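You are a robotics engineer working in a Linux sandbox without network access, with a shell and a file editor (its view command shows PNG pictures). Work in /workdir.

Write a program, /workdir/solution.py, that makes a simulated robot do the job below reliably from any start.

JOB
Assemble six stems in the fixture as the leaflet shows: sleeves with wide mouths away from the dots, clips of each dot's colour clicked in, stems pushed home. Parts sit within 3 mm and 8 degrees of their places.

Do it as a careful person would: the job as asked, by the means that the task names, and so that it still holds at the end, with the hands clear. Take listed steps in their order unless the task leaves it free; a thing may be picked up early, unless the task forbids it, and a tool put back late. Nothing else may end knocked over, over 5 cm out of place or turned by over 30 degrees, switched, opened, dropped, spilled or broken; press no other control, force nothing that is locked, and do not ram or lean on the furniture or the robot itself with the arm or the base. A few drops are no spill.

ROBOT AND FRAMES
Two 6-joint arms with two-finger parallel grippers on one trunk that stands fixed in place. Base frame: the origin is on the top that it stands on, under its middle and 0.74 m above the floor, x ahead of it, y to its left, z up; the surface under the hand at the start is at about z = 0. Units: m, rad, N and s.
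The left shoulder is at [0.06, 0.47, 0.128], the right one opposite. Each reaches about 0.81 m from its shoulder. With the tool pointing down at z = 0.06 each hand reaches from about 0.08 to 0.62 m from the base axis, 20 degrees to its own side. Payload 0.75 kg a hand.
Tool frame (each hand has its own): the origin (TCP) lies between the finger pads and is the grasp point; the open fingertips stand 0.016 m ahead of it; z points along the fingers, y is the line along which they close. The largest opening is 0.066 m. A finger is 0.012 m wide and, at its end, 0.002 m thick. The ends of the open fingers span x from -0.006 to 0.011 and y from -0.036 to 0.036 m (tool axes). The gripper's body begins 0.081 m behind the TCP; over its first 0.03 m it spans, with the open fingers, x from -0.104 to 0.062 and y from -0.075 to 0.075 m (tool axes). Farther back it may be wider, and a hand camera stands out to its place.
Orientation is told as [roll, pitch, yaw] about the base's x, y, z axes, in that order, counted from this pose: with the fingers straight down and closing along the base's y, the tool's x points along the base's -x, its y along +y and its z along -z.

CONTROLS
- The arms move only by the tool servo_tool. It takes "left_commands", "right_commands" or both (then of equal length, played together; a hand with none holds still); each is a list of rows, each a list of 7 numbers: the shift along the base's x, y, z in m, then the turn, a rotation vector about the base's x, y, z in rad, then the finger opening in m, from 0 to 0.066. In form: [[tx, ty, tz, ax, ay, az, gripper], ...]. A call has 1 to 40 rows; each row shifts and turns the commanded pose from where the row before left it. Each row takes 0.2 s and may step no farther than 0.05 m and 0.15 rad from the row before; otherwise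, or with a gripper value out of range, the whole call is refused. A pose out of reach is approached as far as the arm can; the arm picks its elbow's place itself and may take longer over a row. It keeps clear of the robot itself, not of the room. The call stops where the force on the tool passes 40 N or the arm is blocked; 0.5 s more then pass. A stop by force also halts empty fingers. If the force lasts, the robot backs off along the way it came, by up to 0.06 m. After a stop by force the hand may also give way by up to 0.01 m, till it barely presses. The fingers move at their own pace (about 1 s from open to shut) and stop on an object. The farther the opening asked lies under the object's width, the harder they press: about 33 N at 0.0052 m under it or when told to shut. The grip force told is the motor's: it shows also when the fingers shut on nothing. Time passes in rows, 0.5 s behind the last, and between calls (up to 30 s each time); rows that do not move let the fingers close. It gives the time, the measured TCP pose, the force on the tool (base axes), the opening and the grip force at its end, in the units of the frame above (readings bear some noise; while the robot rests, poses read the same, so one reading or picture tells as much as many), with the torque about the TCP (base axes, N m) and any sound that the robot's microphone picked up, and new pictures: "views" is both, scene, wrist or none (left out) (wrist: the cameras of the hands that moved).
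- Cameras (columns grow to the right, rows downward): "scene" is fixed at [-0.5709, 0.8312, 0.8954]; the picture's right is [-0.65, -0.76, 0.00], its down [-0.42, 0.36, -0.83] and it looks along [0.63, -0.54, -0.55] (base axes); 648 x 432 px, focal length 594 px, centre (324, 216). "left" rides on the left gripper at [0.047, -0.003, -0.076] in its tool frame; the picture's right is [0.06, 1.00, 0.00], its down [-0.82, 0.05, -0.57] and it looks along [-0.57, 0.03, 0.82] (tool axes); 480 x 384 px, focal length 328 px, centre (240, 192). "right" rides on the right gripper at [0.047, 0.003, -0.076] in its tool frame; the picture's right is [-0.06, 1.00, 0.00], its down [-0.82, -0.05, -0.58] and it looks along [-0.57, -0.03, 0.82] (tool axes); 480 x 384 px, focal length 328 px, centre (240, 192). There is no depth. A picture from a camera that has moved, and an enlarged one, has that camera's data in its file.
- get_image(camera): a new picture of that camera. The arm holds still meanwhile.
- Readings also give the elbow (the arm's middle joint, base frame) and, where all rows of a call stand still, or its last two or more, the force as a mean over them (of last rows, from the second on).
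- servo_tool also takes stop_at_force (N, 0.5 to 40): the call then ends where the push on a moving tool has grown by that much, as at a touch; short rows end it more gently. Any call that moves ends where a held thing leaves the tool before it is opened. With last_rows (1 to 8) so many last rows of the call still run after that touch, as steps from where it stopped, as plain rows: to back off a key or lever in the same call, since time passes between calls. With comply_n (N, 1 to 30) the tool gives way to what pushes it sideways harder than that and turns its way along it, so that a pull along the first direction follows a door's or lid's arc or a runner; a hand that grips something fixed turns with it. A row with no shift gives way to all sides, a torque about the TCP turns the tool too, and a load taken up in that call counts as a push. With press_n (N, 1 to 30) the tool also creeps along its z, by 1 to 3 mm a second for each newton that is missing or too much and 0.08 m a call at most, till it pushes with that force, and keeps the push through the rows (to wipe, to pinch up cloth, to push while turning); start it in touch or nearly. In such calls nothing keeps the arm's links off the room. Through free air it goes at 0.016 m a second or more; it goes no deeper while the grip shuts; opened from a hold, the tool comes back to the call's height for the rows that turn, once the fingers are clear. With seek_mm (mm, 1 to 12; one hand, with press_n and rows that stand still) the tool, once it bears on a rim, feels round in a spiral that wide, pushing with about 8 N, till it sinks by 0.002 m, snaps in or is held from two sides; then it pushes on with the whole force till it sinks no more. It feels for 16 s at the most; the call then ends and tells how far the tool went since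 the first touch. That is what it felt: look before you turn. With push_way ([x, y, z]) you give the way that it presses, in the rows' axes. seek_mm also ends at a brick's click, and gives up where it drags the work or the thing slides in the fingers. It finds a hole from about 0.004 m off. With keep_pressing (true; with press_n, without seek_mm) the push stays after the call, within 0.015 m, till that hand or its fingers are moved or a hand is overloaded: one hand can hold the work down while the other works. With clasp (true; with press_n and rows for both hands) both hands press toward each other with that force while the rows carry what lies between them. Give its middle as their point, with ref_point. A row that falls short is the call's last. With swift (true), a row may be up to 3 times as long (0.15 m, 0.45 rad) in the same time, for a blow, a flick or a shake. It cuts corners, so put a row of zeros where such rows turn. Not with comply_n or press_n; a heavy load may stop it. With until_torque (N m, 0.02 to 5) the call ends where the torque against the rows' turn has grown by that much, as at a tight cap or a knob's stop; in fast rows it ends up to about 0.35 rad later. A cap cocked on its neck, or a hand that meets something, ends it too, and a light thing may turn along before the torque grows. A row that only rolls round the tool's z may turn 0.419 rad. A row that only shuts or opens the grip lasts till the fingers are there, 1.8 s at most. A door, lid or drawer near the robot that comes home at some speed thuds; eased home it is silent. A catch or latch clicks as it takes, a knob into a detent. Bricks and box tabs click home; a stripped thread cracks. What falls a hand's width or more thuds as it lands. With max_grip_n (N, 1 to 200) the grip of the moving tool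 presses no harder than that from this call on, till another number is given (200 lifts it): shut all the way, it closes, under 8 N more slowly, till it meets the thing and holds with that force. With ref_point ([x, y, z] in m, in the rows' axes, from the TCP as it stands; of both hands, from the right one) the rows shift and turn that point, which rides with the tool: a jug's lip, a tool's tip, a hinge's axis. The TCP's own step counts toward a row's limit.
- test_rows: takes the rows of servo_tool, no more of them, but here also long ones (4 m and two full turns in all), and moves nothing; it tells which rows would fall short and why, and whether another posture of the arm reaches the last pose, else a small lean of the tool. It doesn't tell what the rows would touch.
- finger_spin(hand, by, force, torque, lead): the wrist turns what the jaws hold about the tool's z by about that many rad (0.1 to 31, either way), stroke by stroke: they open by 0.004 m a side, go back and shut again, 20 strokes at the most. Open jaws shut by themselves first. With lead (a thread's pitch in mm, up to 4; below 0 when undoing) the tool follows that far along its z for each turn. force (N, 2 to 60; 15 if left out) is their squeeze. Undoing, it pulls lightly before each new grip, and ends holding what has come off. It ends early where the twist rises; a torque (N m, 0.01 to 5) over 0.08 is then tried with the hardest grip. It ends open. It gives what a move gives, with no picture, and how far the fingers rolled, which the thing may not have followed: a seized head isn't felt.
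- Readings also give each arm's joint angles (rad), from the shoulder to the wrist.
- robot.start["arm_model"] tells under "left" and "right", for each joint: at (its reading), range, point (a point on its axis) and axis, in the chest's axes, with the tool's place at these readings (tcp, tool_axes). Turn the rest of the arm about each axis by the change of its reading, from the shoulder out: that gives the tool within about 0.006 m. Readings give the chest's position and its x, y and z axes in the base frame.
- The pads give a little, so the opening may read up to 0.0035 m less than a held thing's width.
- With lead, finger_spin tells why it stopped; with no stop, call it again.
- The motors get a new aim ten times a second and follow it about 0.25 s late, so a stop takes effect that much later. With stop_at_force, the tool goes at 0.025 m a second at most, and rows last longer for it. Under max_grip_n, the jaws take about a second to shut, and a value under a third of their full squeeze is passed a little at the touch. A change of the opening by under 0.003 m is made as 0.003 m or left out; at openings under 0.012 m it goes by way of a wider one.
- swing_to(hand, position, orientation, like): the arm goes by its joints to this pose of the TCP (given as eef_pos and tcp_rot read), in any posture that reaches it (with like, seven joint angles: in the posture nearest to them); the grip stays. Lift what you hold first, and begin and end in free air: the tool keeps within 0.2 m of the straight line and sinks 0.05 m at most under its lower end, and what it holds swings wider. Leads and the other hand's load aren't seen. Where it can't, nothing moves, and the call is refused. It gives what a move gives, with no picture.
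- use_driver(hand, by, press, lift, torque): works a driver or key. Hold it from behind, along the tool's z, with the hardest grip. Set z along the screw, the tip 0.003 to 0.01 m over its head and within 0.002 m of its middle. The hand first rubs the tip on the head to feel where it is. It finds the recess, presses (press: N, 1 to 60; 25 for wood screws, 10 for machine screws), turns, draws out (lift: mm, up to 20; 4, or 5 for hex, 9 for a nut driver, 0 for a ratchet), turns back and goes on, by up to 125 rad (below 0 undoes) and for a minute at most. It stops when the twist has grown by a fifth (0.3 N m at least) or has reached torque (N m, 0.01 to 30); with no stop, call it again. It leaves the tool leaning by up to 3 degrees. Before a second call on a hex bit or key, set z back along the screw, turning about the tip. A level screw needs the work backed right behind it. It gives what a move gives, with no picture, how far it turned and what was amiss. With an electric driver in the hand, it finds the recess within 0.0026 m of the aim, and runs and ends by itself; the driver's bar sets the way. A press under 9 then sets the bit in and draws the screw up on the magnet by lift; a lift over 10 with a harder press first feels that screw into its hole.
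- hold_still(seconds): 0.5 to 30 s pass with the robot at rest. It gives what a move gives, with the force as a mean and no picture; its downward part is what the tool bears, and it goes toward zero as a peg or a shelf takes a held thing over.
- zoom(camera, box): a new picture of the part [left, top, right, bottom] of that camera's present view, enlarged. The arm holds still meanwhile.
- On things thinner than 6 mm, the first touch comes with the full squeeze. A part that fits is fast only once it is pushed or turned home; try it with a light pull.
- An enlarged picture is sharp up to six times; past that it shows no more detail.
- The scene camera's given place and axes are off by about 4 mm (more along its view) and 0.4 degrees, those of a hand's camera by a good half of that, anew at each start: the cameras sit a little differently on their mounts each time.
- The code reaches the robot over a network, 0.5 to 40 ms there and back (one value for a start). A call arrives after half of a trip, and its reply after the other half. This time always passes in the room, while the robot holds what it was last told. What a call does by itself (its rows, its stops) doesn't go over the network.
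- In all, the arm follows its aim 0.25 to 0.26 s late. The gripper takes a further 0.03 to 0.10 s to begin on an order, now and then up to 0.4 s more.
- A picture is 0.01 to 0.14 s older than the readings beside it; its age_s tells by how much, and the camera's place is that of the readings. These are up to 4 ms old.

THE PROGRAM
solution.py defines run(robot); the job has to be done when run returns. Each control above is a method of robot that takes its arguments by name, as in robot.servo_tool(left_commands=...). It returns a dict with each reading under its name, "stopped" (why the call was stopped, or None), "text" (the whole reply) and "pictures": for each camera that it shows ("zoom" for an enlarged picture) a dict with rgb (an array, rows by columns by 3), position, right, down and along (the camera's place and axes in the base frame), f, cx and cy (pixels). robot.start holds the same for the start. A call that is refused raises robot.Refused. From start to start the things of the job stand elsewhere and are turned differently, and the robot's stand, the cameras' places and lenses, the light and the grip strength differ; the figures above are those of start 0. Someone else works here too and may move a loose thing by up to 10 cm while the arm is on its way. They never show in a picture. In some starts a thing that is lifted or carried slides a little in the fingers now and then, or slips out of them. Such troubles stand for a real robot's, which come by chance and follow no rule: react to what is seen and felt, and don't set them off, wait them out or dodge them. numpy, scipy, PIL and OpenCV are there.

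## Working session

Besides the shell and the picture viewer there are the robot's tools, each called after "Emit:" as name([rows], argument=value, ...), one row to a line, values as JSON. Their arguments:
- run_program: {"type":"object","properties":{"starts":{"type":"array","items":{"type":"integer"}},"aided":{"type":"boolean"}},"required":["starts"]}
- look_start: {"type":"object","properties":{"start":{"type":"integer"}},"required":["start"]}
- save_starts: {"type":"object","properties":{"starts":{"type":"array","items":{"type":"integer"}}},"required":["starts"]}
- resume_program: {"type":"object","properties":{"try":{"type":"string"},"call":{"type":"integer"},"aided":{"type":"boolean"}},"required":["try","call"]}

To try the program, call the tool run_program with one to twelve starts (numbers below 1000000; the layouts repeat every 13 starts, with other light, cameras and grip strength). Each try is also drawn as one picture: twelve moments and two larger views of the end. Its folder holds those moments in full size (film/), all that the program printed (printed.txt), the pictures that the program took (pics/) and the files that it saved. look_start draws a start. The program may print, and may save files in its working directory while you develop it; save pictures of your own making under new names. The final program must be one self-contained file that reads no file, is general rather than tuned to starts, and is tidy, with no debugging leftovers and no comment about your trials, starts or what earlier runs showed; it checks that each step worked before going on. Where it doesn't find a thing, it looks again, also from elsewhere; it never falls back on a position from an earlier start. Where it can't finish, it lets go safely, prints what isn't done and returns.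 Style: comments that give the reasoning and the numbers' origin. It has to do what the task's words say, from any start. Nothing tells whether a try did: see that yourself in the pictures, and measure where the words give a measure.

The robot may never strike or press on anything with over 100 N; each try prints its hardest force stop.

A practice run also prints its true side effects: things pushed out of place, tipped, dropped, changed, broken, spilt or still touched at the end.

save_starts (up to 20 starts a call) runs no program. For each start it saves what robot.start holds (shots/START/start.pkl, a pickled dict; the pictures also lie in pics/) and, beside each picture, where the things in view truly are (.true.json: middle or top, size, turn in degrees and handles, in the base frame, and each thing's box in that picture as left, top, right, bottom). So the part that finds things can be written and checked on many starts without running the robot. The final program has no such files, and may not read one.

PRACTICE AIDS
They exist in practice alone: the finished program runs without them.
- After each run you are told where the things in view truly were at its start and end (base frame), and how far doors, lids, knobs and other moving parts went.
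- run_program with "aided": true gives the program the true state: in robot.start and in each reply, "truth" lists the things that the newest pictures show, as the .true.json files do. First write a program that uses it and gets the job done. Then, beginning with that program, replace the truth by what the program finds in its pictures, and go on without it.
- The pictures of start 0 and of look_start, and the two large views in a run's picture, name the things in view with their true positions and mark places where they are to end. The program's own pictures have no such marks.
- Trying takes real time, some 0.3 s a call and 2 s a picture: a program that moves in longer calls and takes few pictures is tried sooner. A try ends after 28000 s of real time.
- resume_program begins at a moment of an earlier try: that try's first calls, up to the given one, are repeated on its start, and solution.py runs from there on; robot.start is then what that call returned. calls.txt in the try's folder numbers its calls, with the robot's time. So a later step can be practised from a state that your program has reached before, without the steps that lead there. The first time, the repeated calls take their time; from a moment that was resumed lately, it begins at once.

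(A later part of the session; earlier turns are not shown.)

```bash
cd /workdir; cat dev/p5*.py
```

```text
# ----------------------------------------------------------------------------- planning

CRUISE = 90.0       # fingertips in transit: 30 mm over the filled fixture, for load and sag
OWN_SIDE = 590.0    # the table's half width; a wall or other furniture stands beyond
FAR_SIDE = 320.0    # the other arm waits beyond this

# The outside of the hand is a cross: the fingers' rail, a bracket ahead and the camera behind.
BODY = np.array([(x, y, z) for x in (-30, 25) for y in (-75, -38, 0, 38, 75) for z in (-90, -115)]
                + [(x, y, z) for x, z in ((-108, -105), (-108, -150), (-70, -105), (58, -97)) for y in (-24, 24)]
                + [(x, y, z) for x in (-30, 30) for y in (-35, 35) for z in (-180, -235)], float)


class Kind(namedtuple("Kind", "name shape length width rests opening gripped depth spots ends pitches spare_spots rolls")):
    """The size is that of a part's patch of colour, `rests` are the poses in which it can lie on
    a floor (upright first), `gripped` is what the fingers read on it. They take it at one of the
    `spots` along it, their lowest corner `depth` under its axis, at one of the `pitches`. Just
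    to move it, any of the `spare_spots` and `rolls` will do."""

    def fits(self, width):
        return abs(width - self.gripped) < 2


# The hand's pose is in the part's `frame`. Only a square grasp serves for fitting.
Grasp = namedtuple("Grasp", "cost hand opening square")
NO_GRASP = Grasp(np.inf, None, None, False)


def rests(*poses):
    return [shift(z=height) @ turn(z=yaw * DEG) @ turn(roll * DEG, pitch * DEG) for height, roll, pitch, yaw in poses]


# A sleeve is taken between its lugs. It can also lie on a lug, or on its pocket.
SLEEVE = Kind("sleeve", sleeve_shape(), 96, 20,
              rests((SLEEVE_AXIS, 0, 0, 0), (SLEEVE_AXIS, 180, 0, 0),
                    *((z, s * roll, 0, 0) for z, roll in ((13.2, 42), (17, 90), (13.2, 138)) for s in (-1, 1))),
              42, 28.1, 6.0, (1.6,), (0, 180), (0, -8, 8, -16, 16, -23, 23, -30, 30), (1.6, -34, 41), (0, 10, 36, 45))
# A clip is taken as low as the pocket's rails allow. It can lie on any of its sides.
CLIPS = {colour: Kind(colour + " clip", clip_shape(colour), 16, 10,
                      rests((CLIP_MIDDLE, 0, 0, 0), (4, 180, 0, 0), (5.4, 90, 0, 0), (5.4, -90, 0, 0), (8.5, 0, -90, 0), (8.5, 0, 90, 0)),
                      24, 10.3, 2.0, (0,), (0, 180), SLEEVE.pitches, (0,), (0, 10, 20)) for colour in ("red", "green", "blue")}
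# A stem is taken behind its middle, leaning back, so that the camera sees the tip ahead.
STEM = Kind("stem", stem_shape(), 210, 7, rests((STEM_AXIS, 0, 0, 0)),
            26, 8.0, 4.0, (-50, -30, -12), (0,), (-12, -18, -9, -6, -24), (-12, -55, 35, 85), (0, 10, 20))

# The normals of the flats that the pads line up with: every 45 degrees round a part, and its ends.
FLATS = np.array([(0, np.cos(a), np.sin(a)) for a in np.arange(8) * 45 * DEG] + [(1, 0, 0), (-1, 0, 0)])


class Part:
    """A part rests on a level floor at this height, or, if that is None, is perched anyhow."""

    def __init__(self, kind, place, floor=None, score=1.0):
        self.kind, self.floor, self.score = kind, floor, score
        self.handled = False
        self.put(place)

    def put(self, place):
        self.rest = max(self.kind.rests, key=lambda rest: round(rest[2, :3] @ place[2, :3], 6))
        self.ground = level(place @ inv(self.rest), self.floor)
        self.pose = place if self.floor is None else self.ground @ self.rest
        # Grasps are planned in a level frame at its middle, but follow a perched part's slant.
        self.frame = pose(self.ground[:3, :3], self.pose[:3, 3])
        if self.floor is None and place[2, 2] > np.cos(35 * DEG):
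            self.rest, self.frame = self.kind.rests[0], place

    @property
    def upright(self):
        return self.rest is self.kind.rests[0]

    @property
    def small(self):
        return self.kind.length < 30

    @property
    def block(self):
        half = np.array([self.kind.length / 2 + 3, 0.7 * self.kind.width, 0.65 * self.kind.width])
        return self.pose, -half, half


def fingers(opening):
    """Points on the outside of the fingers, in the hand's frame."""
    outline = ((-5, 1.8, 0), (5, 1.8, 0), (-9, 4, -12), (7, 7, -12), (10, 13, -25), (14, 21, -44), (-23, 5, -50))
    return np.array([(x, s * (opening / 2 + y), z) for x, y, z in outline for s in (-1, 1)])


def clearance(points, blocks):
    """How far each point is from the nearest of these blocks: (pose, low corner, high corner)."""
    gaps = [np.full(len(points), np.inf)]
    for place, low, high in blocks:
        p = apply(inv(place), points)
        gaps.append(np.maximum(low - p, p - high).max(1))
    return np.min(gaps, 0)


def raised(hand, z):
    """The hand drawn back along its fingers up to this height."""
    return hand @ shift(z=max(z - hand[2, 3], 0) / hand[2, 2])


def grasp_pose(spot, end, pitch, depth, roll=0):
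    """The hand in the part's frame. The fingertips are 10 mm wide, so a corner dips with
    pitch; they are set so that the slanting pads stay centred on the spot."""
    slant = np.sin(pitch * DEG)
    return (shift(spot) @ turn(x=roll * DEG) @ turn(z=end * DEG)
            @ hand_pose(-(2 + 1.5 * depth) * slant, 0, 5 * abs(slant) - depth, 0, pitch * DEG))


def pinched(held):
    """Where a part ends up in the hand's frame once the pads have closed on it."""
    flat = FLATS[np.argmax(FLATS @ held[1, :3])]
    axis = np.cross(flat, held[1, :3])
    spot = shift(inv(held)[0, 3])
    held = held @ spot @ turn(*axis * np.arcsin(norm(axis)) / (norm(axis) + 1e-9))
    return shift(y=-held[1, 3]) @ held @ inv(spot)


def landing(kind, held):
    """The most upright rest in which a part held like this can be laid down with level
    jaws (off slanting ones it rolls), and with the hand's body off the table."""
    def merit(rest):
        hand = rest @ inv(held)
        return rest[2, 2] - 10 * max(abs(hand[2, 1]) - 0.3, 0) - max(10 - apply(hand, BODY)[:, 2].min(), 0) / 5
    return max(kind.rests, key=merit)


def makeshifts(kind):
    """Grasps that will do to move a part: anywhere along it, rolled, or shallow."""
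    grasps = []
    for spot, end, pitch, roll, loss in product(kind.spare_spots, (0, 180), (0, -15, 15, -30, 28, -45),
                                                {s * roll for roll in kind.rolls for s in (-1, 1)}, (0, 0.1, 0.2, 0.3)):
        cost = abs(spot) / 25 + abs(pitch) / 12 + abs(roll) / 6 + 20 * loss
        # Rolled, the lower finger is in the way of going deep, the more so the wider they open.
        grasps.append(Grasp(cost, grasp_pose(spot, end, pitch, kind.depth - loss * kind.width, roll),
                            kind.gripped + 8 if roll else kind.opening, False))
    return grasps


def rightings(part):
    """Grasps after which a tumbled part can be laid down more upright than it is."""
    if part.small:
        # The hand's body lets it pitch from -52 to 38 degrees: just a quarter turn. The
        # clip's closed sides are a better hold than its ends.
        hands = [turn(z=end * DEG) @ hand_pose(pitch=pitch * DEG) @ shift(z=-1.2) for end in range(0, 360, 90) for pitch in (-52, 38)]
        grasps = [Grasp(2 * abs(hand[:3, 1] @ part.rest[:3, 0]), hand, 28, False) for hand in hands]
    else:
        # From 33 degrees the pads turn a sleeve on to its next flat.
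        grasps = [Grasp(abs(pitch) / 12, grasp_pose(1.6, end, pitch, 2, roll), 36, False)
                  for end in (0, 180) for pitch in (0, -15, 15) for roll in (-33, 33)]
    return [grasp for grasp in grasps
            if landing(part.kind, pinched(inv(part.frame @ grasp.hand) @ part.pose))[2, 2] > part.rest[2, 2] + 0.1]


class Planner:
    """Chooses grasps, viewpoints and routes that the arms can reach without touching anything."""

    def __init__(self, arms):
        self.arms = arms
        # Upright cylinders in the base frame (centre, radius, top): the mast, which leans back,
        # and the arms' feet and turrets.
        self.columns = [((x, 0), radius, top) for x, radius, top in ((-10, 50, 65), (-10, 34, 135), (-25, 30, 250), (-70, 50, 2000))]
        self.columns += [(arm.pivots[0, :2], radius, top) for arm in arms for radius, top in ((100, 25), (88, 55), (75, 80), (55, 170))]
        self.room = []                      # blocks: the leaflet and the wall
        self.bench = []                     # the fixture and the clips' rack, where the fingers work
        self.loose = []                     # parts seen lying about

    def distances(self, arm, points, bench=True):
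        """How far each of these points in the world is from the nearest fixed thing."""
        p, outwards = apply(inv(arm.base), points), points[:, 1] * np.sign(arm.pivots[0, 1])
        gaps = [OWN_SIDE - outwards, FAR_SIDE + outwards, clearance(points, self.room + (self.bench if bench else []))]
        gaps += [np.maximum(np.hypot(*(p[:, :2] - centre).T) - radius, p[:, 2] - top) for centre, radius, top in self.columns]
        return np.min(gaps, 0)

    def neighbours(self, part):
        return self.bench + [other.block for other in self.loose if other is not part]

    def strain(self, arm, hand, q, load=(), working=False):
        """A cost for one pose: 0 if easy, growing near obstacles and the ends of the joints'
        ranges, infinite if unsafe. `load` holds points of a carried part in the hand's frame."""
        if q is None or q[2] < 0.5 or abs(q[5]) > 2.93:
            return np.inf
        body, tips = apply(hand, BODY), apply(hand, np.vstack([fingers(44), *load]))
        room = min(self.distances(arm, body).min(), body[:, 2].min() - 4,
                   clearance(body, [part.block for part in self.loose]).min(),
                   self.distances(arm, tips, not working).min(),
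                   self.distances(arm, arm.links(q)).min() - 26)                # half a link's width
        if room < 6:
            return np.inf
        return (max(0, 25 - room) / 5 + 60 * max(0, q[0] - SWING[1] + 0.07) + 35 * max(0, 1.0 - q[2]) ** 2
                + 5 * max(0, abs(q[5]) - 2.6))

    def cost(self, arm, hands, working=True):
        """The worst strain among these poses."""
        worst = 0.0
        for hand in hands:
            worst = max(worst, self.strain(arm, hand, arm.joints_for(hand), working=working))
            if worst == np.inf:
                break
        return worst

    def easiest(self, arm, hands):
        """The first of these poses that is easy, else the least hard."""
        return min(hands, key=lambda hand: max(self.cost(arm, [hand]), 3))

    def above(self, arm, hand):
        """Where the approach to this pose begins. That is at cruising height, but lower
        where the arm would be at full stretch or would lean back against the wall."""
        heights = [z for z in (CRUISE, 72, 55) if z > hand[2, 3] + 28] or [max(hand[2, 3], CRUISE)]
        costs = [self.cost(arm, [raised(hand, z)], False) + (CRUISE - z) / 12 for z in heights]
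        return raised(hand, heights[np.argmin(costs)])

    def approach(self, arm, hand):
        """The cost of coming down to this pose."""
        if self.cost(arm, [hand]) == np.inf:
            return np.inf
        over = self.above(arm, hand)
        return self.cost(arm, [hand, over]) + (CRUISE - over[2, 3]) / 12

    def holds(self, kind, places):
        """For each arm, the square grasps with which it can hold a part at all these places and
        see its front end (25 of the 30 degrees in view), each with what it costs more than its best."""
        holds = {}
        for arm in self.arms:
            grasps = []
            for spot, end, pitch in product(kind.spots, kind.ends, kind.pitches):
                hand = grasp_pose(spot, end, pitch, kind.depth)
                tip = apply(inv(hand @ arm.mount), (kind.length / 2 * np.cos(end * DEG), 0, 0))
                if tip[1] < tip[2] * np.tan(25 * DEG):
                    cost = (abs(pitch - kind.pitches[0]) + abs(spot - kind.spots[0])) / 8
                    grasps.append(Grasp(cost + self.cost(arm, [place @ hand for place in places]), hand, kind.opening, True))
            least = min(grasp.cost for grasp in grasps)
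            holds[arm] = [grasp._replace(cost=grasp.cost - least) for grasp in grasps if grasp.cost < np.inf]
        return holds

    def grasp(self, part, grasps, limit=np.inf):
        """The best of these grasps (listed by arm) for a part as it lies, and its arm."""
        best, chosen = NO_GRASP, None
        for grasp, arm in sorted(((grasp, arm) for arm in grasps for grasp in grasps[arm]), key=lambda pair: pair[0].cost):
            if grasp.cost >= min(best.cost, limit):
                break
            hand = part.frame @ grasp.hand
            tips = apply(hand, fingers(grasp.opening))
            if part.floor is None or (tips[:, 2].min() > 0 and clearance(tips, self.neighbours(part)).min() > 2):
                cost = grasp.cost + self.approach(arm, hand)
                if cost < min(best.cost, limit):
                    best, chosen = grasp._replace(cost=cost), arm
        return best, chosen

    def useful_grasp(self, part, holds, limit):
        """One of the holds for an upright part, else a grasp that rights it."""
        if part.upright:
            return self.grasp(part, holds, limit)
        return self.grasp(part, dict.fromkeys(self.arms, rightings(part) if part.floor is not None else []), limit + 3)

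    def handy_spot(self, arm, holds):
        """The arm's load as it would lie in the nearest free place where it can be put down and
        taken up again with ease. None if there is none."""
        kind = arm.load.kind
        rest = landing(kind, arm.held)
        here = level(arm.hand @ arm.held @ inv(rest), 0)
        outline = list(product(np.linspace(-0.55, 0.55, 12) * kind.length, (-kind.width, 0, kind.width), [0]))
        moves = product(range(-420, 421, 35), range(-420, 421, 35), range(-150, 181, 30))
        for x, y, yaw in sorted(moves, key=lambda move: np.hypot(move[0], move[1]) + abs(move[2])):
            part = Part(kind, shift(x, y) @ here @ turn(z=yaw * DEG) @ rest, 0)
            points, hand = apply(part.frame, outline), part.pose @ inv(arm.held)
            if (min(self.distances(arm, points).min(), clearance(points, self.neighbours(part)).min()) > 20
                    and clearance(apply(hand, fingers(kind.opening)), self.neighbours(part)).min() > 5
                    and apply(inv(arm.base), points)[:, 0].min() > 0 and self.approach(arm, hand) < 6
                    and self.useful_grasp(part, holds, 3)[1]):
                return part
        return None

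    def viewpoint(self, arm, point, distance, yaws=range(0, 360, 30)):
        """A hand pose from which the camera looks at this point, as steeply as may be, or None."""
        best = (np.inf, None)
        for pitch in (15, 0, -15):
            for yaw in yaws:
                hand = hand_pose(0, 0, 0, yaw * DEG, pitch * DEG)
                hand = shift(*(point - apply(hand @ arm.mount, (0, 0, distance)))) @ hand
                q = arm.joints_for(hand)
                cost = self.strain(arm, hand, q)
                if cost < np.inf:
                    best = min(best, (cost + (15 - pitch) / 10 + norm(q - arm.q) / 2, hand), key=lambda item: item[0])
        return best[1]

    def route(self, arm, goal):
        """Hand poses that lead to a goal in free air: up if need be, then straight across if
        that is free, else by way of one pose in the open in front of the arm's base."""
        load = []
        if arm.load:
            kind = arm.load.kind
            ends = product(np.linspace(-0.53, 0.53, 7) * kind.length, (-0.7 * kind.width, 0.7 * kind.width), [-0.6 * kind.width])
            load = [apply(arm.held, list(ends))]
        start = arm.hand
        if start[2, 3] < 50 or self.strain(arm, start, arm.q, load) == np.inf:
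            start = self.above(arm, start)

        def free(a, b):
            return all(q is not None and (self.strain(arm, hand, q, load) < np.inf or norm(gap(hand, goal)[:3]) < 1)
                       for hand, q in arm.along(a, b))

        if free(start, goal):
            return [start, goal]
        inward = -np.sign(arm.pivots[0, 1])
        vias = [arm.base @ shift(*arm.pivots[0, :2]) @ turn(z=inward * swing * DEG) @ hand_pose(radius, 0, z, yaw * DEG)
                for swing, radius, z, yaw in product((15, 35, 55, 70), (260, 340, 420), (CRUISE, 180), range(-150, 151, 50))]
        vias.sort(key=lambda via: sum(norm(d[:3]) + 60 * norm(d[3:]) for d in (gap(start, via), gap(via, goal))))
        for via in vias:
            if self.strain(arm, via, arm.joints_for(via), load) < np.inf and free(start, via) and free(via, goal):
                return [start, via, goal]
        raise Mishap(f"the {arm.side} arm finds no free way")
```

```bash
cd /workdir; sed -n 1,300p dev/p6*.py
```

```text
# ----------------------------------------------------------------------------- the job

UP = np.array([0, 0, 1.0])
EXACT = np.zeros(6)
HOME = 32.7         # a stem's middle along its sleeve when its collar meets the wide mouth
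BORE_PLAY = 2.5     # the bore is this much wider than the stem all round, so the stem lies low
CLIP_SEAT = 12.2    # a clip's middle over the sleeve's axis once it has clicked in,
CLIP_PROUD = 3.5    # and how much higher it lies on the catches before that
TILT = 6 * DEG      # lifts a sleeve's narrow end 10 mm over its wide one, clear of the posts
TRIES = 6           # at each step


def near(seen, wanted, limits):
    return seen is not None and (np.abs(twist(inv(wanted) @ seen)) < limits).all()


class Bay:
    def __init__(self, number):
        self.number, self.x = number, bay_x(number)
        # The sleeve's narrow end, and with it the clip's roller, points to the dot.
        self.seat = shift(self.x, 0, SEAT) @ turn(z=-90 * DEG)
        self.colour = None
        self.sleeve = self.clip = self.stem = None      # the poses of the parts that are in it
        self.clicked = self.home = False

    def contents(self):
        return [(kind.shape, place) for kind, place in ((SLEEVE, self.sleeve), (CLIPS.get(self.colour), self.clip), (STEM, self.stem))
                if place is not None]

    def lacks(self):
        """The steps that are still to do here."""
        return [step for step, done in (("sleeve", self.sleeve is not None), ("clip", self.clicked), ("stem", self.home)) if not done]


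class Job:
    def __init__(self, robot):
        self.arms = [Arm(robot, "right"), Arm(robot, "left")]
        self.plan = Planner(self.arms)
        self.bays = [Bay(number) for number in range(6)]
        self.busy = None                    # the one arm that is not parked
        self.holds = {}                     # by a kind's name, the grasps that will fit the next one
        self.searches = 0

    # ---- getting about

    def park(self, arm):
        arm.opening = 66.0
        self.move(arm, arm.base @ hand_pose(400, np.sign(arm.pivots[0, 1]) * 430, 200))

    def move(self, arm, goal):
        """Up, across and down."""
        for hand in self.plan.route(arm, goal):
            error = gap(arm.hand, hand)
            if norm(error[:3]) > 8 or norm(error[3:]) > 3 * DEG:
                arm.go(hand)

    def travel(self, arm, goal):
        if self.busy not in (None, arm):
            self.park(self.busy)
        self.busy = arm
        self.move(arm, goal)

    def view(self, arm, point, distance, **options):
        """A picture of this point, or None if this arm can't get one."""
        hand = self.plan.viewpoint(arm, np.array(point, float), distance, **options)
        if hand is None:
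            return None
        arm.opening = 66.0
        self.travel(arm, hand)
        return arm.picture()

    def blockers(self, arm, x=0.0, reach=1.5 * PITCH, but=None):
        """The load, and the parts in the bays within reach of x, but for the one at that pose."""
        things = [(shape, place) for bay in self.bays if abs(bay.x - x) < reach for shape, place in bay.contents() if place is not but]
        return things + ([(arm.load.kind.shape, arm.hand @ arm.held)] if arm.load else [])

    def see_fixture(self, arm, picture):
        return arm.locate(picture, FIXTURE, [np.eye(4)], EXACT, self.blockers(arm, reach=np.inf)) is not None

    def see_fitted(self, arm, picture, kind, guesses, loose, but):
        blockers = self.blockers(arm, guesses[0][0, 3], but=but) + [(FIXTURE, np.eye(4))]
        return arm.locate(picture, kind.shape, guesses, loose, blockers)

    def resee_sleeve(self, arm, picture, bay, loose):
        place = self.see_fitted(arm, picture, SLEEVE, [bay.sleeve], loose, bay.sleeve)
        if place is not None:
            bay.sleeve = place

    # ---- finding things

    def spots(self, arm):
        """Points that, seen from 380 mm, cover this arm's half of the table."""
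        side = np.sign(arm.pivots[0, 1])
        return [apply(arm.base, (x, side * y, 0))
                for x, y in ((310, 200), (530, 260), (530, 440), (290, 420), (70, 250), (110, 70))]

    def find_fixture(self):
        """Make the fixture the world's origin. Both arms have to reach it, so begin between them."""
        for arm in self.arms:
            for point in [(330, 0, 0)] + self.spots(arm):
                picture = self.view(arm, point, 380)
                for patch in picture.patches(arm.camera, "grey", 295, 165, PLATE)[:3] if picture else []:
                    best = max((arm.sight(picture, FIXTURE, level(patch, 0) @ turn(z=end), spread(10, 10, 0, 0, 0, 3))
                                for end in (0, np.pi)), key=lambda s: s.merit)
                    # The bays are all alike, so a fit that is one bay off looks nearly as good.
                    best = max((arm.sight(picture, FIXTURE, level(best.pose) @ shift(x), spread(5, 5, 0, 0, 0, 1))
                                for x in (-PITCH, 0, PITCH)), key=lambda s: s.merit)
                    if best.score > 0.5:
                        return arm, level(best.pose)
        raise Mishap("the fixture is nowhere to be seen")

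    def calibrate(self, arm):
        """Show the filter the fixture from several sides, and read the dots meanwhile."""
        facing, seen = -np.sign(arm.pivots[0, 1]), 0
        for x, distance, yaw in ((0, 330, 90), (-40, 250, 30), (40, 210, 75), (-80, 220, -15)):
            picture = self.view(arm, (x, -facing * 30, BEAM), distance, yaws=facing * (yaw + np.array([0, 15])))
            if picture and self.see_fixture(arm, picture):
                seen += 1
                self.read_dots(arm, picture)
        if seen < 2:
            raise Mishap(f"the {arm.side} camera does not make out the fixture")

    def read_dots(self, arm, picture):
        disc = np.array([(x, y, 0) for x in (-4, 0, 4) for y in (-4, 0, 4)])
        for bay, colour in product(self.bays, CLIPS):
            if picture.share(colour, apply(inv(arm.camera), disc + (bay.x, DOT_Y, PLATE))) > 0.85:
                bay.colour = colour

    def find_leaflet(self, arm):
        """It stands right behind the fixture, and the wall 40 mm behind its top. Until it is
        found, all of that strip counts as taken."""
        picture = self.view(arm, (230, 0, 60), 480, yaws=(-30, -15, 0, 15, 30))
        place = picture and arm.locate(picture, LEAFLET, [shift(175)], spread(8, 25, 0.5, 0.2, 0.5, 3))
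        if place is not None:
            self.plan.room[0] = (place @ turn(y=30 * DEG), (0, -210, 0), (60, 210, 304))

    def identify(self, arm, picture, part, loose):
        """The best sighting of a part near its pose, any way round and in any rest; on the rack
        it can only be upright. Where two fit about equally, it is taken to be upright, and as it
        was believed to be."""
        blockers = self.blockers(arm, part.pose[0, 3]) + [(FIXTURE, np.eye(4))] if part.floor is None else []
        rests = part.kind.rests[:1] if part.floor == RACK else part.kind.rests
        sightings = [(arm.sight(picture, part.kind.shape, part.ground @ turn(z=end * DEG), loose, blockers, rest),
                      (1.1 if rest is rests[0] else 1) * (1.05 if rest is part.rest and not end else 1))
                     for rest in rests for end in range(0, 360, 90 if part.small else 180)]
        return max(sightings, key=lambda pair: pair[0].merit * pair[1])[0]

    def scan(self, arm, picture, kinds):
        """Add the parts of these kinds that lie about in this picture to the list."""
        plan, eye = self.plan, arm.camera[:3, 3]
        for kind in kinds:
            for patch in picture.patches(arm.camera, kind.shape.colour, kind.length, kind.width, kind.rests[0][2, 3])[:8]:
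                part = Part(kind, patch, 0)
                racked = shift(*(eye - patch[:3, 3]) * RACK / (eye[2] - patch[2, 3])) @ patch
                ring = apply(inv(arm.camera) @ racked, [(15 * np.cos(a), 15 * np.sin(a), -3) for a in np.arange(16) * np.pi / 8])
                if part.small and picture.share("wood", ring) > 0.5:
                    part = Part(kind, racked, RACK)
                middle = level(part.pose, 5)[None, :3, 3]
                if min(plan.distances(arm, middle, False), clearance(middle, plan.bench[:1])) < 0:
                    continue
                best = self.identify(arm, arm.picture(part.pose[:3, 3]) if part.small else picture, part,
                                     spread(2 + kind.length / 30, 3, 0.3, 0.5, 0.3, 1 + 200 / kind.length))
                found = Part(kind, best.pose, part.floor, best.score * best.whole)
                same = [other for other in plan.loose if other.kind is kind and
                        (np.abs(apply(inv(other.frame), found.pose[:3, 3])[:2]) < (kind.length * 0.7 + 8, 20)).all()]
                if best.score > ENOUGH and best.whole > 0.6 and all(other.score < found.score for other in same):
                    plan.loose = [other for other in plan.loose if other not in same] + [found]

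    def survey(self, arm):
        for point in self.spots(arm):
            picture = self.view(arm, point, 380)
            if picture:
                self.scan(arm, picture, [SLEEVE, STEM, *CLIPS.values()])

    def look_for(self, arm, kind, point):
        picture = self.view(arm, point, 300)
        if picture:
            self.scan(arm, picture, [kind])

    def find_lost(self, arm, kind, place):
        """Look for a part that has left the fingers at this pose. Unless it turns up on the
        table, it may have come to rest on the fixture below, at any of its levels."""
        known = len(self.plan.loose)
        self.look_for(arm, kind, place[:3, 3] * (1, 1, 0))
        if len(self.plan.loose) > known or clearance(level(place, 0)[None, :3, 3], self.plan.bench[:1])[0] > kind.length / 2:
            return
        picture = self.view(arm, level(place, SEAT)[:3, 3], 220)
        if picture and self.see_fixture(arm, picture):
            best = max((self.identify(arm, picture, Part(kind, level(place, z) @ kind.rests[0]), spread(10, 10, 4, 10, 6, 8))
                        for z in (PLATE, BEAM, POSTS, SEAT + SLEEVE_AXIS)), key=lambda sighting: sighting.merit)
            if best.score > ENOUGH:
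                self.plan.loose.append(Part(kind, best.pose))

    def search(self, kind):
        """Look the table over again until a part of this kind turns up, each time from
        other viewpoints."""
        self.searches += 1
        offset, distance = ((0, 340), (70, 270), (-70, 270))[self.searches % 3]
        for arm in sorted(self.arms, key=lambda arm: arm is not self.busy):
            for point in self.spots(arm):
                picture = self.view(arm, point + (offset, offset / 2, 0), distance)
                if picture:
                    self.scan(arm, picture, [kind])
                if any(part.kind is kind for part in self.plan.loose):
                    return

    def prepare(self):
        for arm in self.arms:
            self.park(arm)
        for arm in self.arms:
            if not (arm.find_mount() or self.view(arm, self.spots(arm)[0], 300) and arm.find_mount()):
                raise Mishap(f"the {arm.side} camera does not make out its fingers")
        first, fixture = self.find_fixture()
        self.plan.bench = [(np.eye(4), (-150, -100, -20), (150, 68, PLATE)), (np.eye(4), (-141, -58, 0), (141, 58, 62))]
        self.plan.room = [(shift(165) @ turn(y=30 * DEG), (0, -260, 0), (60, 260, 304)),
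                          (shift(365), (0, -2000, 0), (500, 2000, 2000))]
        for arm in self.arms:
            arm.anchor(inv(fixture), spread(25, 25, 0, 0, 0, 4) if arm is first else spread(4, 4, 0, 0, 0, 1))
        for arm in sorted(self.arms, key=lambda arm: arm is not first):
            arm.base = first.base
            self.calibrate(arm)
            if arm is first:
                self.find_leaflet(arm)
            self.survey(arm)
        # The rack reaches 25 mm to each side of every clip on it.
        self.plan.bench += [(part.ground, (-22, -26, -40), (22, 26, -3)) for part in self.plan.loose if part.floor]
        if not all(bay.colour for bay in self.bays):
            raise Mishap("the colours of the dots can't be read")

    # ---- taking a part

    def choose(self, kind):
        """A part of this kind, and the grasp and arm to fit it with, or else to move it. First
        come those that are perched or have tumbled, or lie next to the fixture, where stems
        will stick out; then the awkward ones, since the near bays leave more choice."""
        plan, options = self.plan, []
        for part in [part for part in plan.loose if part.kind is kind]:
            grasp, arm = plan.useful_grasp(part, self.holds[kind.name], 8)
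            urgency = 200 * (part.floor is None) + 100 * (not part.upright) + 50 * part.handled + 30 * (np.abs(part.pose[:2, 3]) < 170).all()
            options.append((urgency + (grasp.cost if arm else -1), part, grasp, arm))
        for _, part, grasp, arm in sorted(options, key=lambda option: -option[0]):
            if arm is None:
                grasp, arm = plan.grasp(part, dict.fromkeys(self.arms, makeshifts(kind)))
            if arm:
                return part, grasp, arm
            plan.loose.remove(part)
        return None

    def pick(self, part, grasp, arm):
        """One try at taking a part. It is looked at twice on the way down, as it may have been moved."""
        planned, rest, arm.opening = part.frame, part.rest, 66.0
        self.travel(arm, self.plan.above(arm, planned @ grasp.hand))
        tilts = (2, 8, 4) if part.floor is None else (0.3, 0.5, 0.3)
        for first in (True, False):
            picture = arm.picture(part.pose[:3, 3] if part.small else None)
            place = arm.believe(self.identify(arm, picture, part, spread(7, 7, *tilts, 4 + 4 * part.small)) if first else
                                arm.sight(picture, part.kind.shape, part.frame, spread(2, 2, *tilts, 2), (), inv(part.frame) @ part.pose))
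            if place is None:
                self.plan.loose.remove(part)
                return self.look_for(arm, part.kind, part.pose[:3, 3])
            part.put(place)
            if (part.rest is not rest or not near(part.frame, planned, spread(15, 15, 15, 8, 8, 8))
                    or self.plan.cost(arm, [part.frame @ grasp.hand]) == np.inf):
                return None         # to be planned anew
            if first:
                arm.go(part.frame @ grasp.hand @ shift(z=-30))
        self.close_on(part, grasp, arm)

    def close_on(self, part, grasp, arm):
        kind, hand = part.kind, part.frame @ grasp.hand
        arm.opening = grasp.opening
        arm.go(hand @ shift(z=-16), 8)
        arm.go(hand @ shift(z=-9), 8)
        arm.settle(hand @ shift(z=-9), (1.5, 3))
        if kind is STEM and part.floor == 0:
            # A thin rod's picture tells little about its height, so feel for the table.
            arm.feel(hand[:3, 2], 20)
            part.pose = shift(z=apply(arm.hand, fingers(grasp.opening))[:, 2].min() - 0.3) @ part.pose
        else:
            arm.go(hand, 8)
            arm.settle(hand, (1.5, 1.2), 2)
        arm.grip(0)
        if not (kind.fits(arm.width) if grasp.square else arm.holding):
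            arm.grip(grasp.opening)
            raise Mishap(f"the fingers did not close on the {kind.name}")
        self.plan.loose.remove(part)
        arm.take(part, pinched(inv(arm.hand) @ part.pose), grasp)
        arm.go(shift(z=16) @ arm.hand, 15)
        arm.go(self.plan.above(arm, arm.hand), 25)

    def put_down(self, arm):
        """Lay the load where it can be taken squarely."""
        part = self.plan.handy_spot(arm, self.holds[arm.load.kind.name])
        if part is None:
            raise Mishap(f"there is no room to put the {arm.load.kind.name} down")
        hand = part.pose @ inv(arm.held)
        self.travel(arm, self.plan.above(arm, hand))
        arm.go(hand @ shift(z=-20), 25)
```

```bash
cd /workdir; sed -n 301,600p dev/p6*.py; cat dev/hooks.py
```

```text
        arm.check_grip()
        self.lower(arm, shift(z=0.5) @ hand)
        self.let_go(arm, 30)
        part.handled = True
        self.plan.loose.append(part)

    def lower(self, arm, hand):
        arm.go(shift(z=8) @ hand, 8)
        arm.go(shift(z=3) @ hand, 4)
        arm.settle(hand, (6, 1), 3)

    def fetch(self, kind, places):
        """The arm that holds a part of this kind ready for these places; it fetches one unless
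        it still does. One that has given trouble twice is put down and taken afresh."""
        self.holds[kind.name] = self.plan.holds(kind, places)
        for _ in range(16):
            arm = self.busy
            if arm.load and arm.load.kind is kind and arm.grasp.square and arm.troubles < 2:
                return arm
            if arm.load:
                self.put_down(arm)
            choice = self.choose(kind)
            if choice:
                self.pick(*choice)
            else:
                self.search(kind)
        raise Mishap(f"no {kind.name} can be taken")

    def see_load(self, arm, picture, loose):
        arm.check_grip()
        kind, arm.held = arm.load.kind, pinched(arm.held)
        if not kind.fits(arm.width):
            arm.grasp = arm.grasp._replace(square=False)
            raise Mishap(f"the {kind.name} has turned in the fingers")
        held = arm.locate_held(picture, kind.shape, arm.follow_tip(picture) if kind is STEM else arm.held, loose)
        if held is None:
            raise Mishap(f"the {kind.name} can't be made out between the fingers")
        arm.held = held

    def bring(self, arm, place, bay, height):
        """Carry the load over its place and take bearings from a row of the bay's posts."""
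        arm.check_grip()
        hand = shift(z=height) @ place @ inv(arm.held)
        hands = [arm.aimed(hand, np.array([bay.x, y, POSTS])) for y in (-48, 48)]
        self.travel(arm, self.plan.easiest(arm, sorted(hands, key=lambda other: norm(gap(hand, other))) + [hand]))
        picture = arm.picture()
        self.see_load(arm, picture, spread(2, 0.7, 2, 1, 4, 1.5))
        if not self.see_fixture(arm, picture):
            raise Mishap("the fixture can't be made out")
        return picture

    def let_go(self, arm, rise):
        arm.relax()
        arm.grip(arm.grasp.opening)
        arm.load = None
        arm.go(arm.hand @ shift(z=-rise), 15)

    def look_at(self, arm, point, z):
        """Open wide, rise to this height and take a picture of the point."""
        arm.opening = 66.0
        hand = raised(arm.hand, z)
        arm.go(self.plan.easiest(arm, [arm.aimed(hand, point), hand, shift(*(arm.base[:3, 1] * np.sign(arm.pivots[0, 1]) * 40)) @ hand]))
        picture = arm.picture()
        self.see_fixture(arm, picture)
        return picture

    # ---- the sleeves

    def fit_sleeve(self, bay):
        arm = self.fetch(SLEEVE, [bay.seat, bay.seat @ shift(z=26) @ turn(y=-TILT)])
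        self.bring(arm, bay.seat @ turn(y=-TILT), bay, 50)
        self.seat_sleeve(arm, bay.seat)
        self.let_go(arm, 30)
        self.check_sleeve(arm, self.look_at(arm, bay.seat[:3, 3] + 20 * arm.hand[:3, 0] * (1, 1, 0), CRUISE), bay)

    def seat_sleeve(self, arm, seat):
        """The cradle leaves 0.7 mm at the ends, less than the arm's scatter. So the wide end goes
        in first, well clear of its stops, slides up to them, and guides the narrow end down."""
        def hand_at(x, z, tilt):
            return seat @ shift(x, 0, z) @ turn(y=-tilt) @ inv(arm.held)

        for z, pace in ((27, 25), (17, 8)):
            arm.go(hand_at(4, z, TILT), pace)
        arm.settle(hand_at(4, 17, TILT), (1.8, 4), 2)
        arm.sink(hand_at(4, 8, TILT))
        for x, z, tilt in ((-2.5, 8, TILT), (-2, 3.5, TILT / 2), (-1.5, -1.5, 0)):
            arm.go(hand_at(x, z, tilt), 3, touching=True)
        if arm.hand[2, 3] - hand_at(0, 0, 0)[2, 3] > 2.5:
            raise Mishap("the sleeve is caught on the posts")

    def check_sleeve(self, arm, picture, bay):
        place = self.see_fitted(arm, picture, SLEEVE, [bay.seat @ turn(x=roll * DEG) for roll in (0, -30, 30)],
                                spread(1.5, 1.5, 1.5, 8, 2, 2), bay.sleeve)
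        if not near(place, bay.seat, spread(2, 2, 2.5, 6, 2.5, 2.5)):
            bay.sleeve, bay.home = None, False
            self.plan.loose.append(Part(SLEEVE, bay.seat if place is None else place))
            raise Mishap("the sleeve does not sit in its cradle")
        bay.sleeve = place

    # ---- the clips

    def fit_clip(self, bay):
        kind, pocket = CLIPS[bay.colour], shift(POCKET, 0, CLIP_SEAT + CLIP_PROUD)
        arm = self.fetch(kind, [shift(z=z) @ bay.sleeve @ pocket for z in (0, 20)])
        self.resee_sleeve(arm, self.bring(arm, bay.sleeve @ pocket, bay, 32), bay, spread(0.7, 0.7, 0.3, 1.5, 0.3, 0.5))
        for z in (15, 8):
            arm.go(shift(z=z) @ bay.sleeve @ pocket @ inv(arm.held), 15)
        picture = arm.picture()
        self.see_load(arm, picture, spread(0.7, 0.3, 0.5, 1, 2, 1))
        self.resee_sleeve(arm, picture, bay, spread(0.5, 0.5, 0.3, 1, 0.3, 0.3))
        # The pocket leaves 1 mm all round.
        hand = bay.sleeve @ pocket @ inv(arm.held)
        arm.sink(shift(z=4) @ hand)
        arm.settle(shift(z=3) @ hand, (0.8, 2.5))
        arm.sounds = ""
        arm.sink(shift(z=-1.5) @ hand, touching=True)
        self.let_go(arm, 14)
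        picture = arm.picture()
        self.resee_sleeve(arm, picture, bay, spread(0.7, 0.7, 0.3, 2, 0.3, 0.5))
        place = bay.sleeve @ pocket
        clip = arm.locate(picture, kind.shape, [place, place @ turn(z=np.pi)], spread(1, 1, 1, 4, 4, 4))
        if not near(clip, place, spread(2, 2, 4.5, 9, 9, 9)):
            self.plan.loose.append(Part(kind, place if clip is None else clip))
            raise Mishap("the clip does not lie in its pocket")
        if "snap" not in arm.sounds and not self.press(arm, clip):
            self.plan.loose.append(Part(kind, clip))
            raise Mishap("the clip has not clicked in")
        bay.clip, bay.clicked = place @ shift(z=-CLIP_PROUD), True

    def press(self, arm, clip):
        """Press on the clip with the shut fingertips, 4 N more at a time, until it clicks. In
        the grip it would only slide."""
        hand = arm.hand
        corner = max(((x, 0, 0) for x in (-5, 5)), key=lambda c: -apply(hand, c)[2])
        corner = np.array(corner) * min(1, abs(hand[2, 0]) / 0.1)
        hand = shift(*(apply(clip, (0, 0, CLIP_MIDDLE)) - apply(hand, corner))) @ hand
        arm.grip(0)
        arm.go(shift(z=5) @ hand, 8)
        arm.settle(shift(z=4) @ hand, (1.2, 2.5), 2)
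        arm.sink(shift(z=-1) @ hand)
        for _ in range(7):
            if "snap" not in arm.sounds:
                arm.lean(-4 * UP)
        arm.go(shift(z=25) @ arm.hand, 15)
        return "snap" in arm.sounds

    # ---- the stems

    def fit_stem(self, bay):
        if bay.stem is None:
            self.thread(bay)
        self.push_home(self.arms[1], bay)

    def thread(self, bay):
        def stem_at(tip):
            # Aim 1 mm high: a sleeve that is lifted falls back, one that is pressed is levered out.
            return level(bay.sleeve) @ shift(tip - 108, 0, 1)

        arm = self.fetch(STEM, [shift(z=20) @ stem_at(70), stem_at(-90)])
        # The fingers stop 15 mm short of the sleeve's mouth.
        last = min(85, -66 + 108 - inv(arm.held)[0, 3])
        self.resee_sleeve(arm, self.bring(arm, stem_at(last), bay, 50), bay, spread(0.7, 0.7, 0.3, 1.5, 0.3, 0.5))
        arm.go(shift(z=30) @ stem_at(-95) @ inv(arm.held))
        arm.go(stem_at(-80) @ inv(arm.held), 15)
        for _ in range(3):
            arm.go(stem_at(-68) @ inv(arm.held), 15)
            picture = arm.picture()
            self.see_load(arm, picture, spread(1, 0.5, 0.7, 1, 1, 0.7))
            self.resee_sleeve(arm, picture, bay, spread(0.5, 0.5, 0.3, 1, 0.3, 0.3))
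            if norm(apply(inv(stem_at(-68)) @ arm.hand @ arm.held, (108, 0, 0))[1:]) < 4:
                break
        # Only ever forwards: a joint that turns back makes the hand swerve. The steps are
        # short at the mouth, so that a miss is felt before it pushes hard.
        for tip in np.r_[-60, -53, -46, np.linspace(-38, last, 9)]:
            arm.go(stem_at(tip) @ inv(arm.held), 8)
            lag = -(inv(stem_at(tip)) @ arm.hand @ arm.held)[0, 3]
            if lag > 5 and tip < 50:
                for back in np.arange(tip - lag - 12, -90, -15):
                    arm.go(stem_at(back) @ inv(arm.held), 8)
                raise Mishap("the stem is stuck")
        bay.stem = arm.hand @ arm.held
        self.let_go(arm, 18)

    def push_home(self, arm, bay):
        """Push the head with the fingers' front edges, which leaves the stem free to follow the
        bore. Leaning back by 20 degrees makes these edges upright."""
        axis = level(bay.sleeve)
        head = apply(inv(axis) @ bay.stem, (-108, 0, 0))[0]

        def hand_at(x, z=-9):
            return axis @ hand_pose(x, 0, z, 0, -20 * DEG)

        if arm is not self.busy or norm(gap(arm.hand, hand_at(head))[:3]) > 120:
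            self.travel(arm, self.plan.above(arm, hand_at(head - 32)))
        arm.opening = 6.0
        arm.go(hand_at(head - 32, 14))
        for x in np.linspace(min(head - 22, -100), -88, max(int((-88 - head) / 15), 0) + 3):
            arm.go(hand_at(x), 8)
        forwards = axis[:3, 0]
        arm.feel(forwards, 18)
        arm.lean(10 * forwards)
        arm.go(hand_at(-100, 0), 10)
        arm.go(hand_at(-100, 25), 15)
        bay.stem = axis @ shift(HOME, 0, -BORE_PLAY)
        picture = self.look_at(arm, apply(axis, (-55, 0, 0)), CRUISE)
        self.check_sleeve(arm, picture, bay)
        home = level(bay.sleeve) @ shift(HOME, 0, -BORE_PLAY)
        place = self.see_fitted(arm, picture, STEM, [home], spread(4, 1, 0.3, 8, 0.2, 1), bay.stem)
        if not near(place, home, spread(2, 2.5, 2.5, 7, 4, 4)):
            bay.stem = home @ shift(-60) if place is None else place
            raise Mishap("the stem is not home")
        bay.home = True
        self.plan.bench.append((home, (-108, -9, -40), (108, 9, 7)))

    # ---- the whole

    def recover(self):
        """Get the hand into free air, and see where a lost part has got to."""
        arm, lost = self.busy, None
        if arm.load and not arm.holding:
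            lost, arm.load = (arm.load.kind, arm.hand @ arm.held), None
        arm.troubles += 1
        arm.go(self.plan.above(arm, arm.hand), 20)
        if lost:
            self.find_lost(arm, *lost)

    def attempt(self, goal, bay):
        """Do this step in this bay, and before it any earlier one that has come undone."""
        steps, mishap = {"sleeve": self.fit_sleeve, "clip": self.fit_clip, "stem": self.fit_stem}, None
        for _ in range(TRIES):
            try:
                if mishap:
                    self.recover()
                while goal in bay.lacks():
                    steps[bay.lacks()[0]](bay)
                return
            except Mishap as error:
                mishap = error
                print(f"Bay {bay.number + 1}: {mishap}.")
        raise Mishap(f"bay {bay.number + 1} can't be finished")

    def run(self):
        """The leaflet's order: the nearest bay whole, then five sleeves, five clips, five stems."""
        self.prepare()
        first, *others = self.bays
        for bays in ([first], others):
            for goal, bay in product(("sleeve", "clip", "stem"), bays):
                self.attempt(goal, bay)
        self.park(self.busy)


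def run(robot):
    try:
        Job(robot).run()
    except Mishap as mishap:
        print(f"Not done: {mishap}.")

# ============================== development hooks
import pickle, time, sys, os, warnings
warnings.simplefilter('ignore')
np.set_printoptions(suppress=True, linewidth=220, precision=2)
_log = open('log.txt', 'a', buffering=1)
_raw = open('raw.pkl', 'ab')
DBG = dict(calls=0, pics=0, clock=0, truth=None, save=True)
def log(*a): print(f"[{DBG['calls']} {DBG['clock']:.0f}s]", *a, file=_log)
def fmt(T):
    e = Rotation.from_matrix(T[:3, :3]).as_euler('xyz') / DEG
    return f"({T[0,3]:.1f},{T[1,3]:.1f},{T[2,3]:.1f}|{e[0]:.1f},{e[1]:.1f},{e[2]:.1f})"
def fmh(T): return fmt(T @ pose(DOWN))
class Spy:
    def __init__(s, r): pickle.dump({a: b for a, b in r.start.items() if a != 'pictures'}, open('start.pkl', 'wb')); s.r = r; s.start = r.start; s.Refused = r.Refused
    def __getattr__(s, n):
        f = getattr(s.r, n)
        def g(**k):
            if n == 'servo_tool': flush_pics()
            DBG['calls'] += 1; r = f(**k); DBG['clock'] = r.get('clock', DBG['clock'])
            if r.get('truth'): DBG['truth'] = r['truth']
            if n == 'servo_tool':
                pickle.dump((DBG['calls'], k, {a: b for a, b in r.items() if a not in ('pictures', 'truth', 'text')}), _raw); _raw.flush()
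                h = 'left' if 'left_commands' in k else 'right'; rows = np.array(k[h + '_commands'])
                ex = {a: b for a, b in r.items() if not (a.startswith(('left_', 'right_', 'chest', 'stops so', 'stopped in')) or a.endswith('z of') or a in ('clock', 'text', 'pictures', 'truth', 'arm_model') or b is None)}
                more = [l for l in r['text'].split('\n') if l and not l.startswith(('left', 'right', 'chest', 'clock', 'truth', 'heard', 'stop'))]
                if more: ex['text'] = more
                log(' ', h[0], len(rows), (rows[:, :3].sum(0) * 1000).round(1), f"g{rows[-1,6]*1000:.0f}", {a: b for a, b in k.items() if 'commands' not in a and a != 'views'} or '', '->', (np.array(r[h + '_eef_pos']) * 1000).round(1), 'F', r[h + '_force'], f"w{r[h+'_gripper_width']*1000:.1f}", ex or '')
            return r
        return g
_pinit = Picture.__init__
def _pi(s, data):
    _pinit(s, data); DBG['pics'] += 1; s.n = DBG['calls']; s.data = data; s.ms = []; s.truth = DBG['truth']
Picture.__init__ = _pi
_minit = Match.__init__
NAMES = {id(FIXTURE): 'fix', id(SLEEVE.shape): 'sleeve', id(STEM.shape): 'stem', id(LEAFLET): 'leaf', **{id(k.shape): 'clip' for k in CLIPS.values()}}
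def _mi(s, picture, shape, guess, cov, blockers=()):
    t = time.time(); _minit(s, picture, shape, guess, cov, blockers); name = NAMES.get(id(shape), 'other')
    d = twist(inv(guess) @ s.pose); d[3:] /= DEG
    picture.ms.append(dict(name=name, colour=shape.colour, guess=guess, cov=cov, pose=s.pose, score=s.score, merit=s.merit, blockers=[(NAMES.get(id(a)), b) for a, b in blockers], px=s._view(s.pose)[0]))
    log(f"   match {name} pic{picture.n} score {s.score:.2f} n {s.seen} d {d.round(1)} wh {s.whole:.2f} m {s.merit:.3g} {time.time()-t:.2f}s")
    if picture not in PENDING: PENDING.append(picture)
PENDING = []
def flush_pics():
    while PENDING:
        picture = PENDING.pop()
        if not DBG['save']: continue
        over = cv2.resize(cv2.convertScaleAbs(picture.rgb, alpha=1.35), None, fx=2, fy=2, interpolation=cv2.INTER_CUBIC)
        for m in picture.ms:
            if any(o['name'] == m['name'] and o['merit'] > m['merit'] and norm(o['pose'][:3, 3] - m['pose'][:3, 3]) < 30 for o in picture.ms): continue
            px = m['px']
            for u in ((px[picture.shows(px)] + .5) * 2 - .5).round().astype(int): over[u[1]:u[1] + 2, u[0]:u[0] + 2] = dict(fix=(0, 255, 255), sleeve=(255, 255, 0)).get(m['name'], (255, 255, 255))
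        os.makedirs('o', exist_ok=True); cv2.imwrite(f'o/{picture.n}.jpg', over[..., ::-1])
        pickle.dump(dict(data={k: v for k, v in picture.data.items() if k != 'rgb'}, png=cv2.imencode('.png', picture.rgb)[1], free=np.packbits(picture.free), ms=[{k: v for k, v in m.items() if k != 'px'} for m in picture.ms], arm=getattr(picture, 'arm', None), truth=picture.truth), open(f'o/{picture.n}.pkl', 'wb'))
Match.__init__ = _mi
_apic = Arm.picture
def _ap(s, *a, **k):
    p = _apic(s, *a, **k); p.arm = dict(side=s.side, hand=s.hand, mount=s.mount, q=s.q, width=s.width, base=s.base); return p
Arm.picture = _ap
def snap(arm, name, box=None):
    r = arm.robot.get_image(camera=arm.side) if box is None else arm.robot.zoom(camera=arm.side, box=box)
    cv2.imwrite(name + '.png', list(r['pictures'].values())[0]['rgb'][..., ::-1])
def truth(kind): return [t for t in DBG['truth'] if kind in t['name']]
def brief(kind): return [(t['centre'], t['yaw'], t['tilt'], t['foot_top_z']) for t in truth(kind) if t['centre'][2] > 0.028]
def tpose(t): return shift(*np.array(t['centre']) * 1000) @ turn(z=t['yaw'] * DEG)
GLOB = dict(FIXTURE=FIXTURE, SLEEVE=SLEEVE, STEM=STEM, **{'c' + k: v for k, v in CLIPS.items()})
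GLOB.update({f'{k}r{i}': r for k, v in list(GLOB.items()) if k != 'FIXTURE' for i, r in enumerate(v.rests)})
CLS = dict(Bay=Bay, Picture=Picture, Job=Job, Arm=Arm, Planner=Planner, Part=Part, Grasp=Grasp)
def _flat(o, seen):
    for k, v in GLOB.items():
        if o is v: return ('#g', k)
    if isinstance(o, Spy): return ('#r',)
    if isinstance(o, Grasp): return ('#t', [_flat(v, seen) for v in o])
    if isinstance(o, Picture): return ('#o', 'Picture', id(o), {k: ('#v', getattr(o, k)) for k in ('f', 'centre', 'size')})
    if type(o).__name__ in CLS:
        if id(o) in seen: return ('#ref', id(o))
        seen.add(id(o)); return ('#o', type(o).__name__, id(o), {k: _flat(v, seen) for k, v in o.__dict__.items()})
    if isinstance(o, dict): return ('#d', [(_flat(k, seen), _flat(v, seen)) for k, v in o.items()])
    if isinstance(o, (list, tuple)): return ('#l' if isinstance(o, list) else '#u', [_flat(v, seen) for v in o])
    return ('#v', o)
def _unflat(f, robot, seen):
    u = lambda x: _unflat(x, robot, seen); t = f[0]
    if t == '#g': return GLOB[f[1]]
    if t == '#r': return robot
    if t == '#t': return Grasp(*map(u, f[1]))
    if t == '#ref': return seen[f[1]]
    if t == '#o':
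        o = seen[f[2]] = CLS[f[1]].__new__(CLS[f[1]]); o.__dict__.update({k: u(v) for k, v in f[3].items()}); return o
    if t == '#d': return {u(k): u(v) for k, v in f[1]}
    if t == '#l': return [u(v) for v in f[1]]
    if t == '#u': return tuple(u(v) for v in f[1])
    return f[1]
def save_job(job, name):
    os.makedirs('ck', exist_ok=True); pickle.dump((_flat(job, set()), DBG['calls']), open(f'ck/{name}.pkl', 'wb')); log('CHECKPOINT', name, DBG['calls'])
def load_job(robot, f):
    d, DBG['calls'] = pickle.load(open(f, 'rb')); old = _unflat(d, robot, {})
    job = Job(robot); fresh = job.arms; job.__dict__.update(old.__dict__)
    for a, b in zip(job.arms, fresh):
        a.__dict__.update({k: v for k, v in b.__dict__.items() if k not in a.__dict__}); a._note(robot.start)
    return job
def wrap(cls, name, before=None, after=None):
    f = getattr(cls, name)
    def g(*a, **k):
        if before: before(*a, **k)
        r = f(*a, **k)
        if after: after(r, *a, **k)
        return r
    setattr(cls, name, g)
T0 = time.time()
def _loc(r, a, p, shape, guesses, *b, **k):
    log('  located', NAMES.get(id(shape)), 'NONE' if r is None else fmt(r), 'hand', fmh(a.hand))
wrap(Arm, 'believe', after=lambda r, a, s: log('  located', 'NONE' if r is None else fmt(r), f'score {s.score:.2f}', 'hand', fmh(a.hand)))
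wrap(Arm, 'locate_held', after=lambda r, a, p, shape, guess, *b, **k: log('  held', fmt(pose(DOWN) @ guess), '->', 'NONE' if r is None else fmt(pose(DOWN) @ r)))
wrap(Arm, 'go', after=lambda r, a, h, *b, **k: log('  go', fmh(h), 'off', gap(h, a.hand)[:3].round(1)))
wrap(Arm, 'lean', after=lambda r, a, e: log('  lean', e.round(0), fmh(a.hand)))
wrap(Arm, 'feel', after=lambda r, a, *b, **k: log('  felt', r, fmh(a.hand)))
wrap(Job, 'scan', after=lambda r, j, *b: log(' known', [(p.kind.name, p.pose[:2, 3].round().astype(int).tolist(), int(heading(p.ground) / DEG), int(np.arccos(p.rest[2, 2]) / DEG), round(float(p.score), 2)) for p in j.plan.loose]))
wrap(Job, 'prepare', after=lambda r, j: log('PREPARED', ''.join(b.colour[0] for b in j.bays), len(j.plan.loose), fmt(inv(j.arms[0].base)), fmt(inv(j.arms[1].base)), [(p.kind.name[:2], *p.pose[:3, 3].round().astype(int).tolist(), round(float(p.score), 2)) for p in j.plan.loose]))
wrap(Job, 'choose', after=lambda r, j, *b: log(' CHOSE', r and (r[0].kind.name, fmt(r[0].pose), r[2].side, round(float(r[1].cost), 1), fmh(r[1].hand), 'square' if r[1].square else 'SHUNT')))
def _att(j, step, bay, *b):
    save_job(j, f'{step}{bay.number}'); log('STEP', step, bay.number, f'real {time.time()-T0:.0f}s')
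wrap(Job, 'attempt', before=_att)
_merr = Mishap.__init__
def _mm(s, *a): _merr(s, *a); log('MISHAP', *a); DBG['mishap'] = True
Mishap.__init__ = _mm
def allthings(robot):
    r = robot.get_image(camera='scene'); cv2.imwrite(f"scene{DBG['calls']}.jpg", r['pictures']['scene']['rgb'][..., ::-1])
    return [(''.join(w[:3] for w in t['name'].split()[-2:]), [int(round(v * 1000)) for v in t['centre']], t['yaw'], t['tilt']) for t in r.get('truth') or []]
def _rec(j, *b):
    if DBG['truth']: log('TRUTH', allthings(j.busy.robot))
wrap(Job, 'recover', before=_rec)
wrap(Job, 'run', after=lambda r, j: DBG['truth'] and log('FINAL', allthings(j.busy.robot)))
def _chk(r, j, a, p, bay):
    if DBG['truth']: log('  TRUE', [(t['name'].split()[-1], [int(round(v * 1000)) for v in t['centre']], t['yaw'], t['tilt']) for t in DBG['truth'] if t['centre'][2] > 0.028 and abs(t['centre'][0] * 1000 - apply(inv(a.base), (bay.x, 0, 0))[0]) < 24])
wrap(Job, 'check_sleeve', after=_chk)
_run = run
def run(robot):
    try: main(Spy(robot))
    finally: flush_pics(); log('END', f'real {time.time()-T0:.0f}s')
main = _run
```

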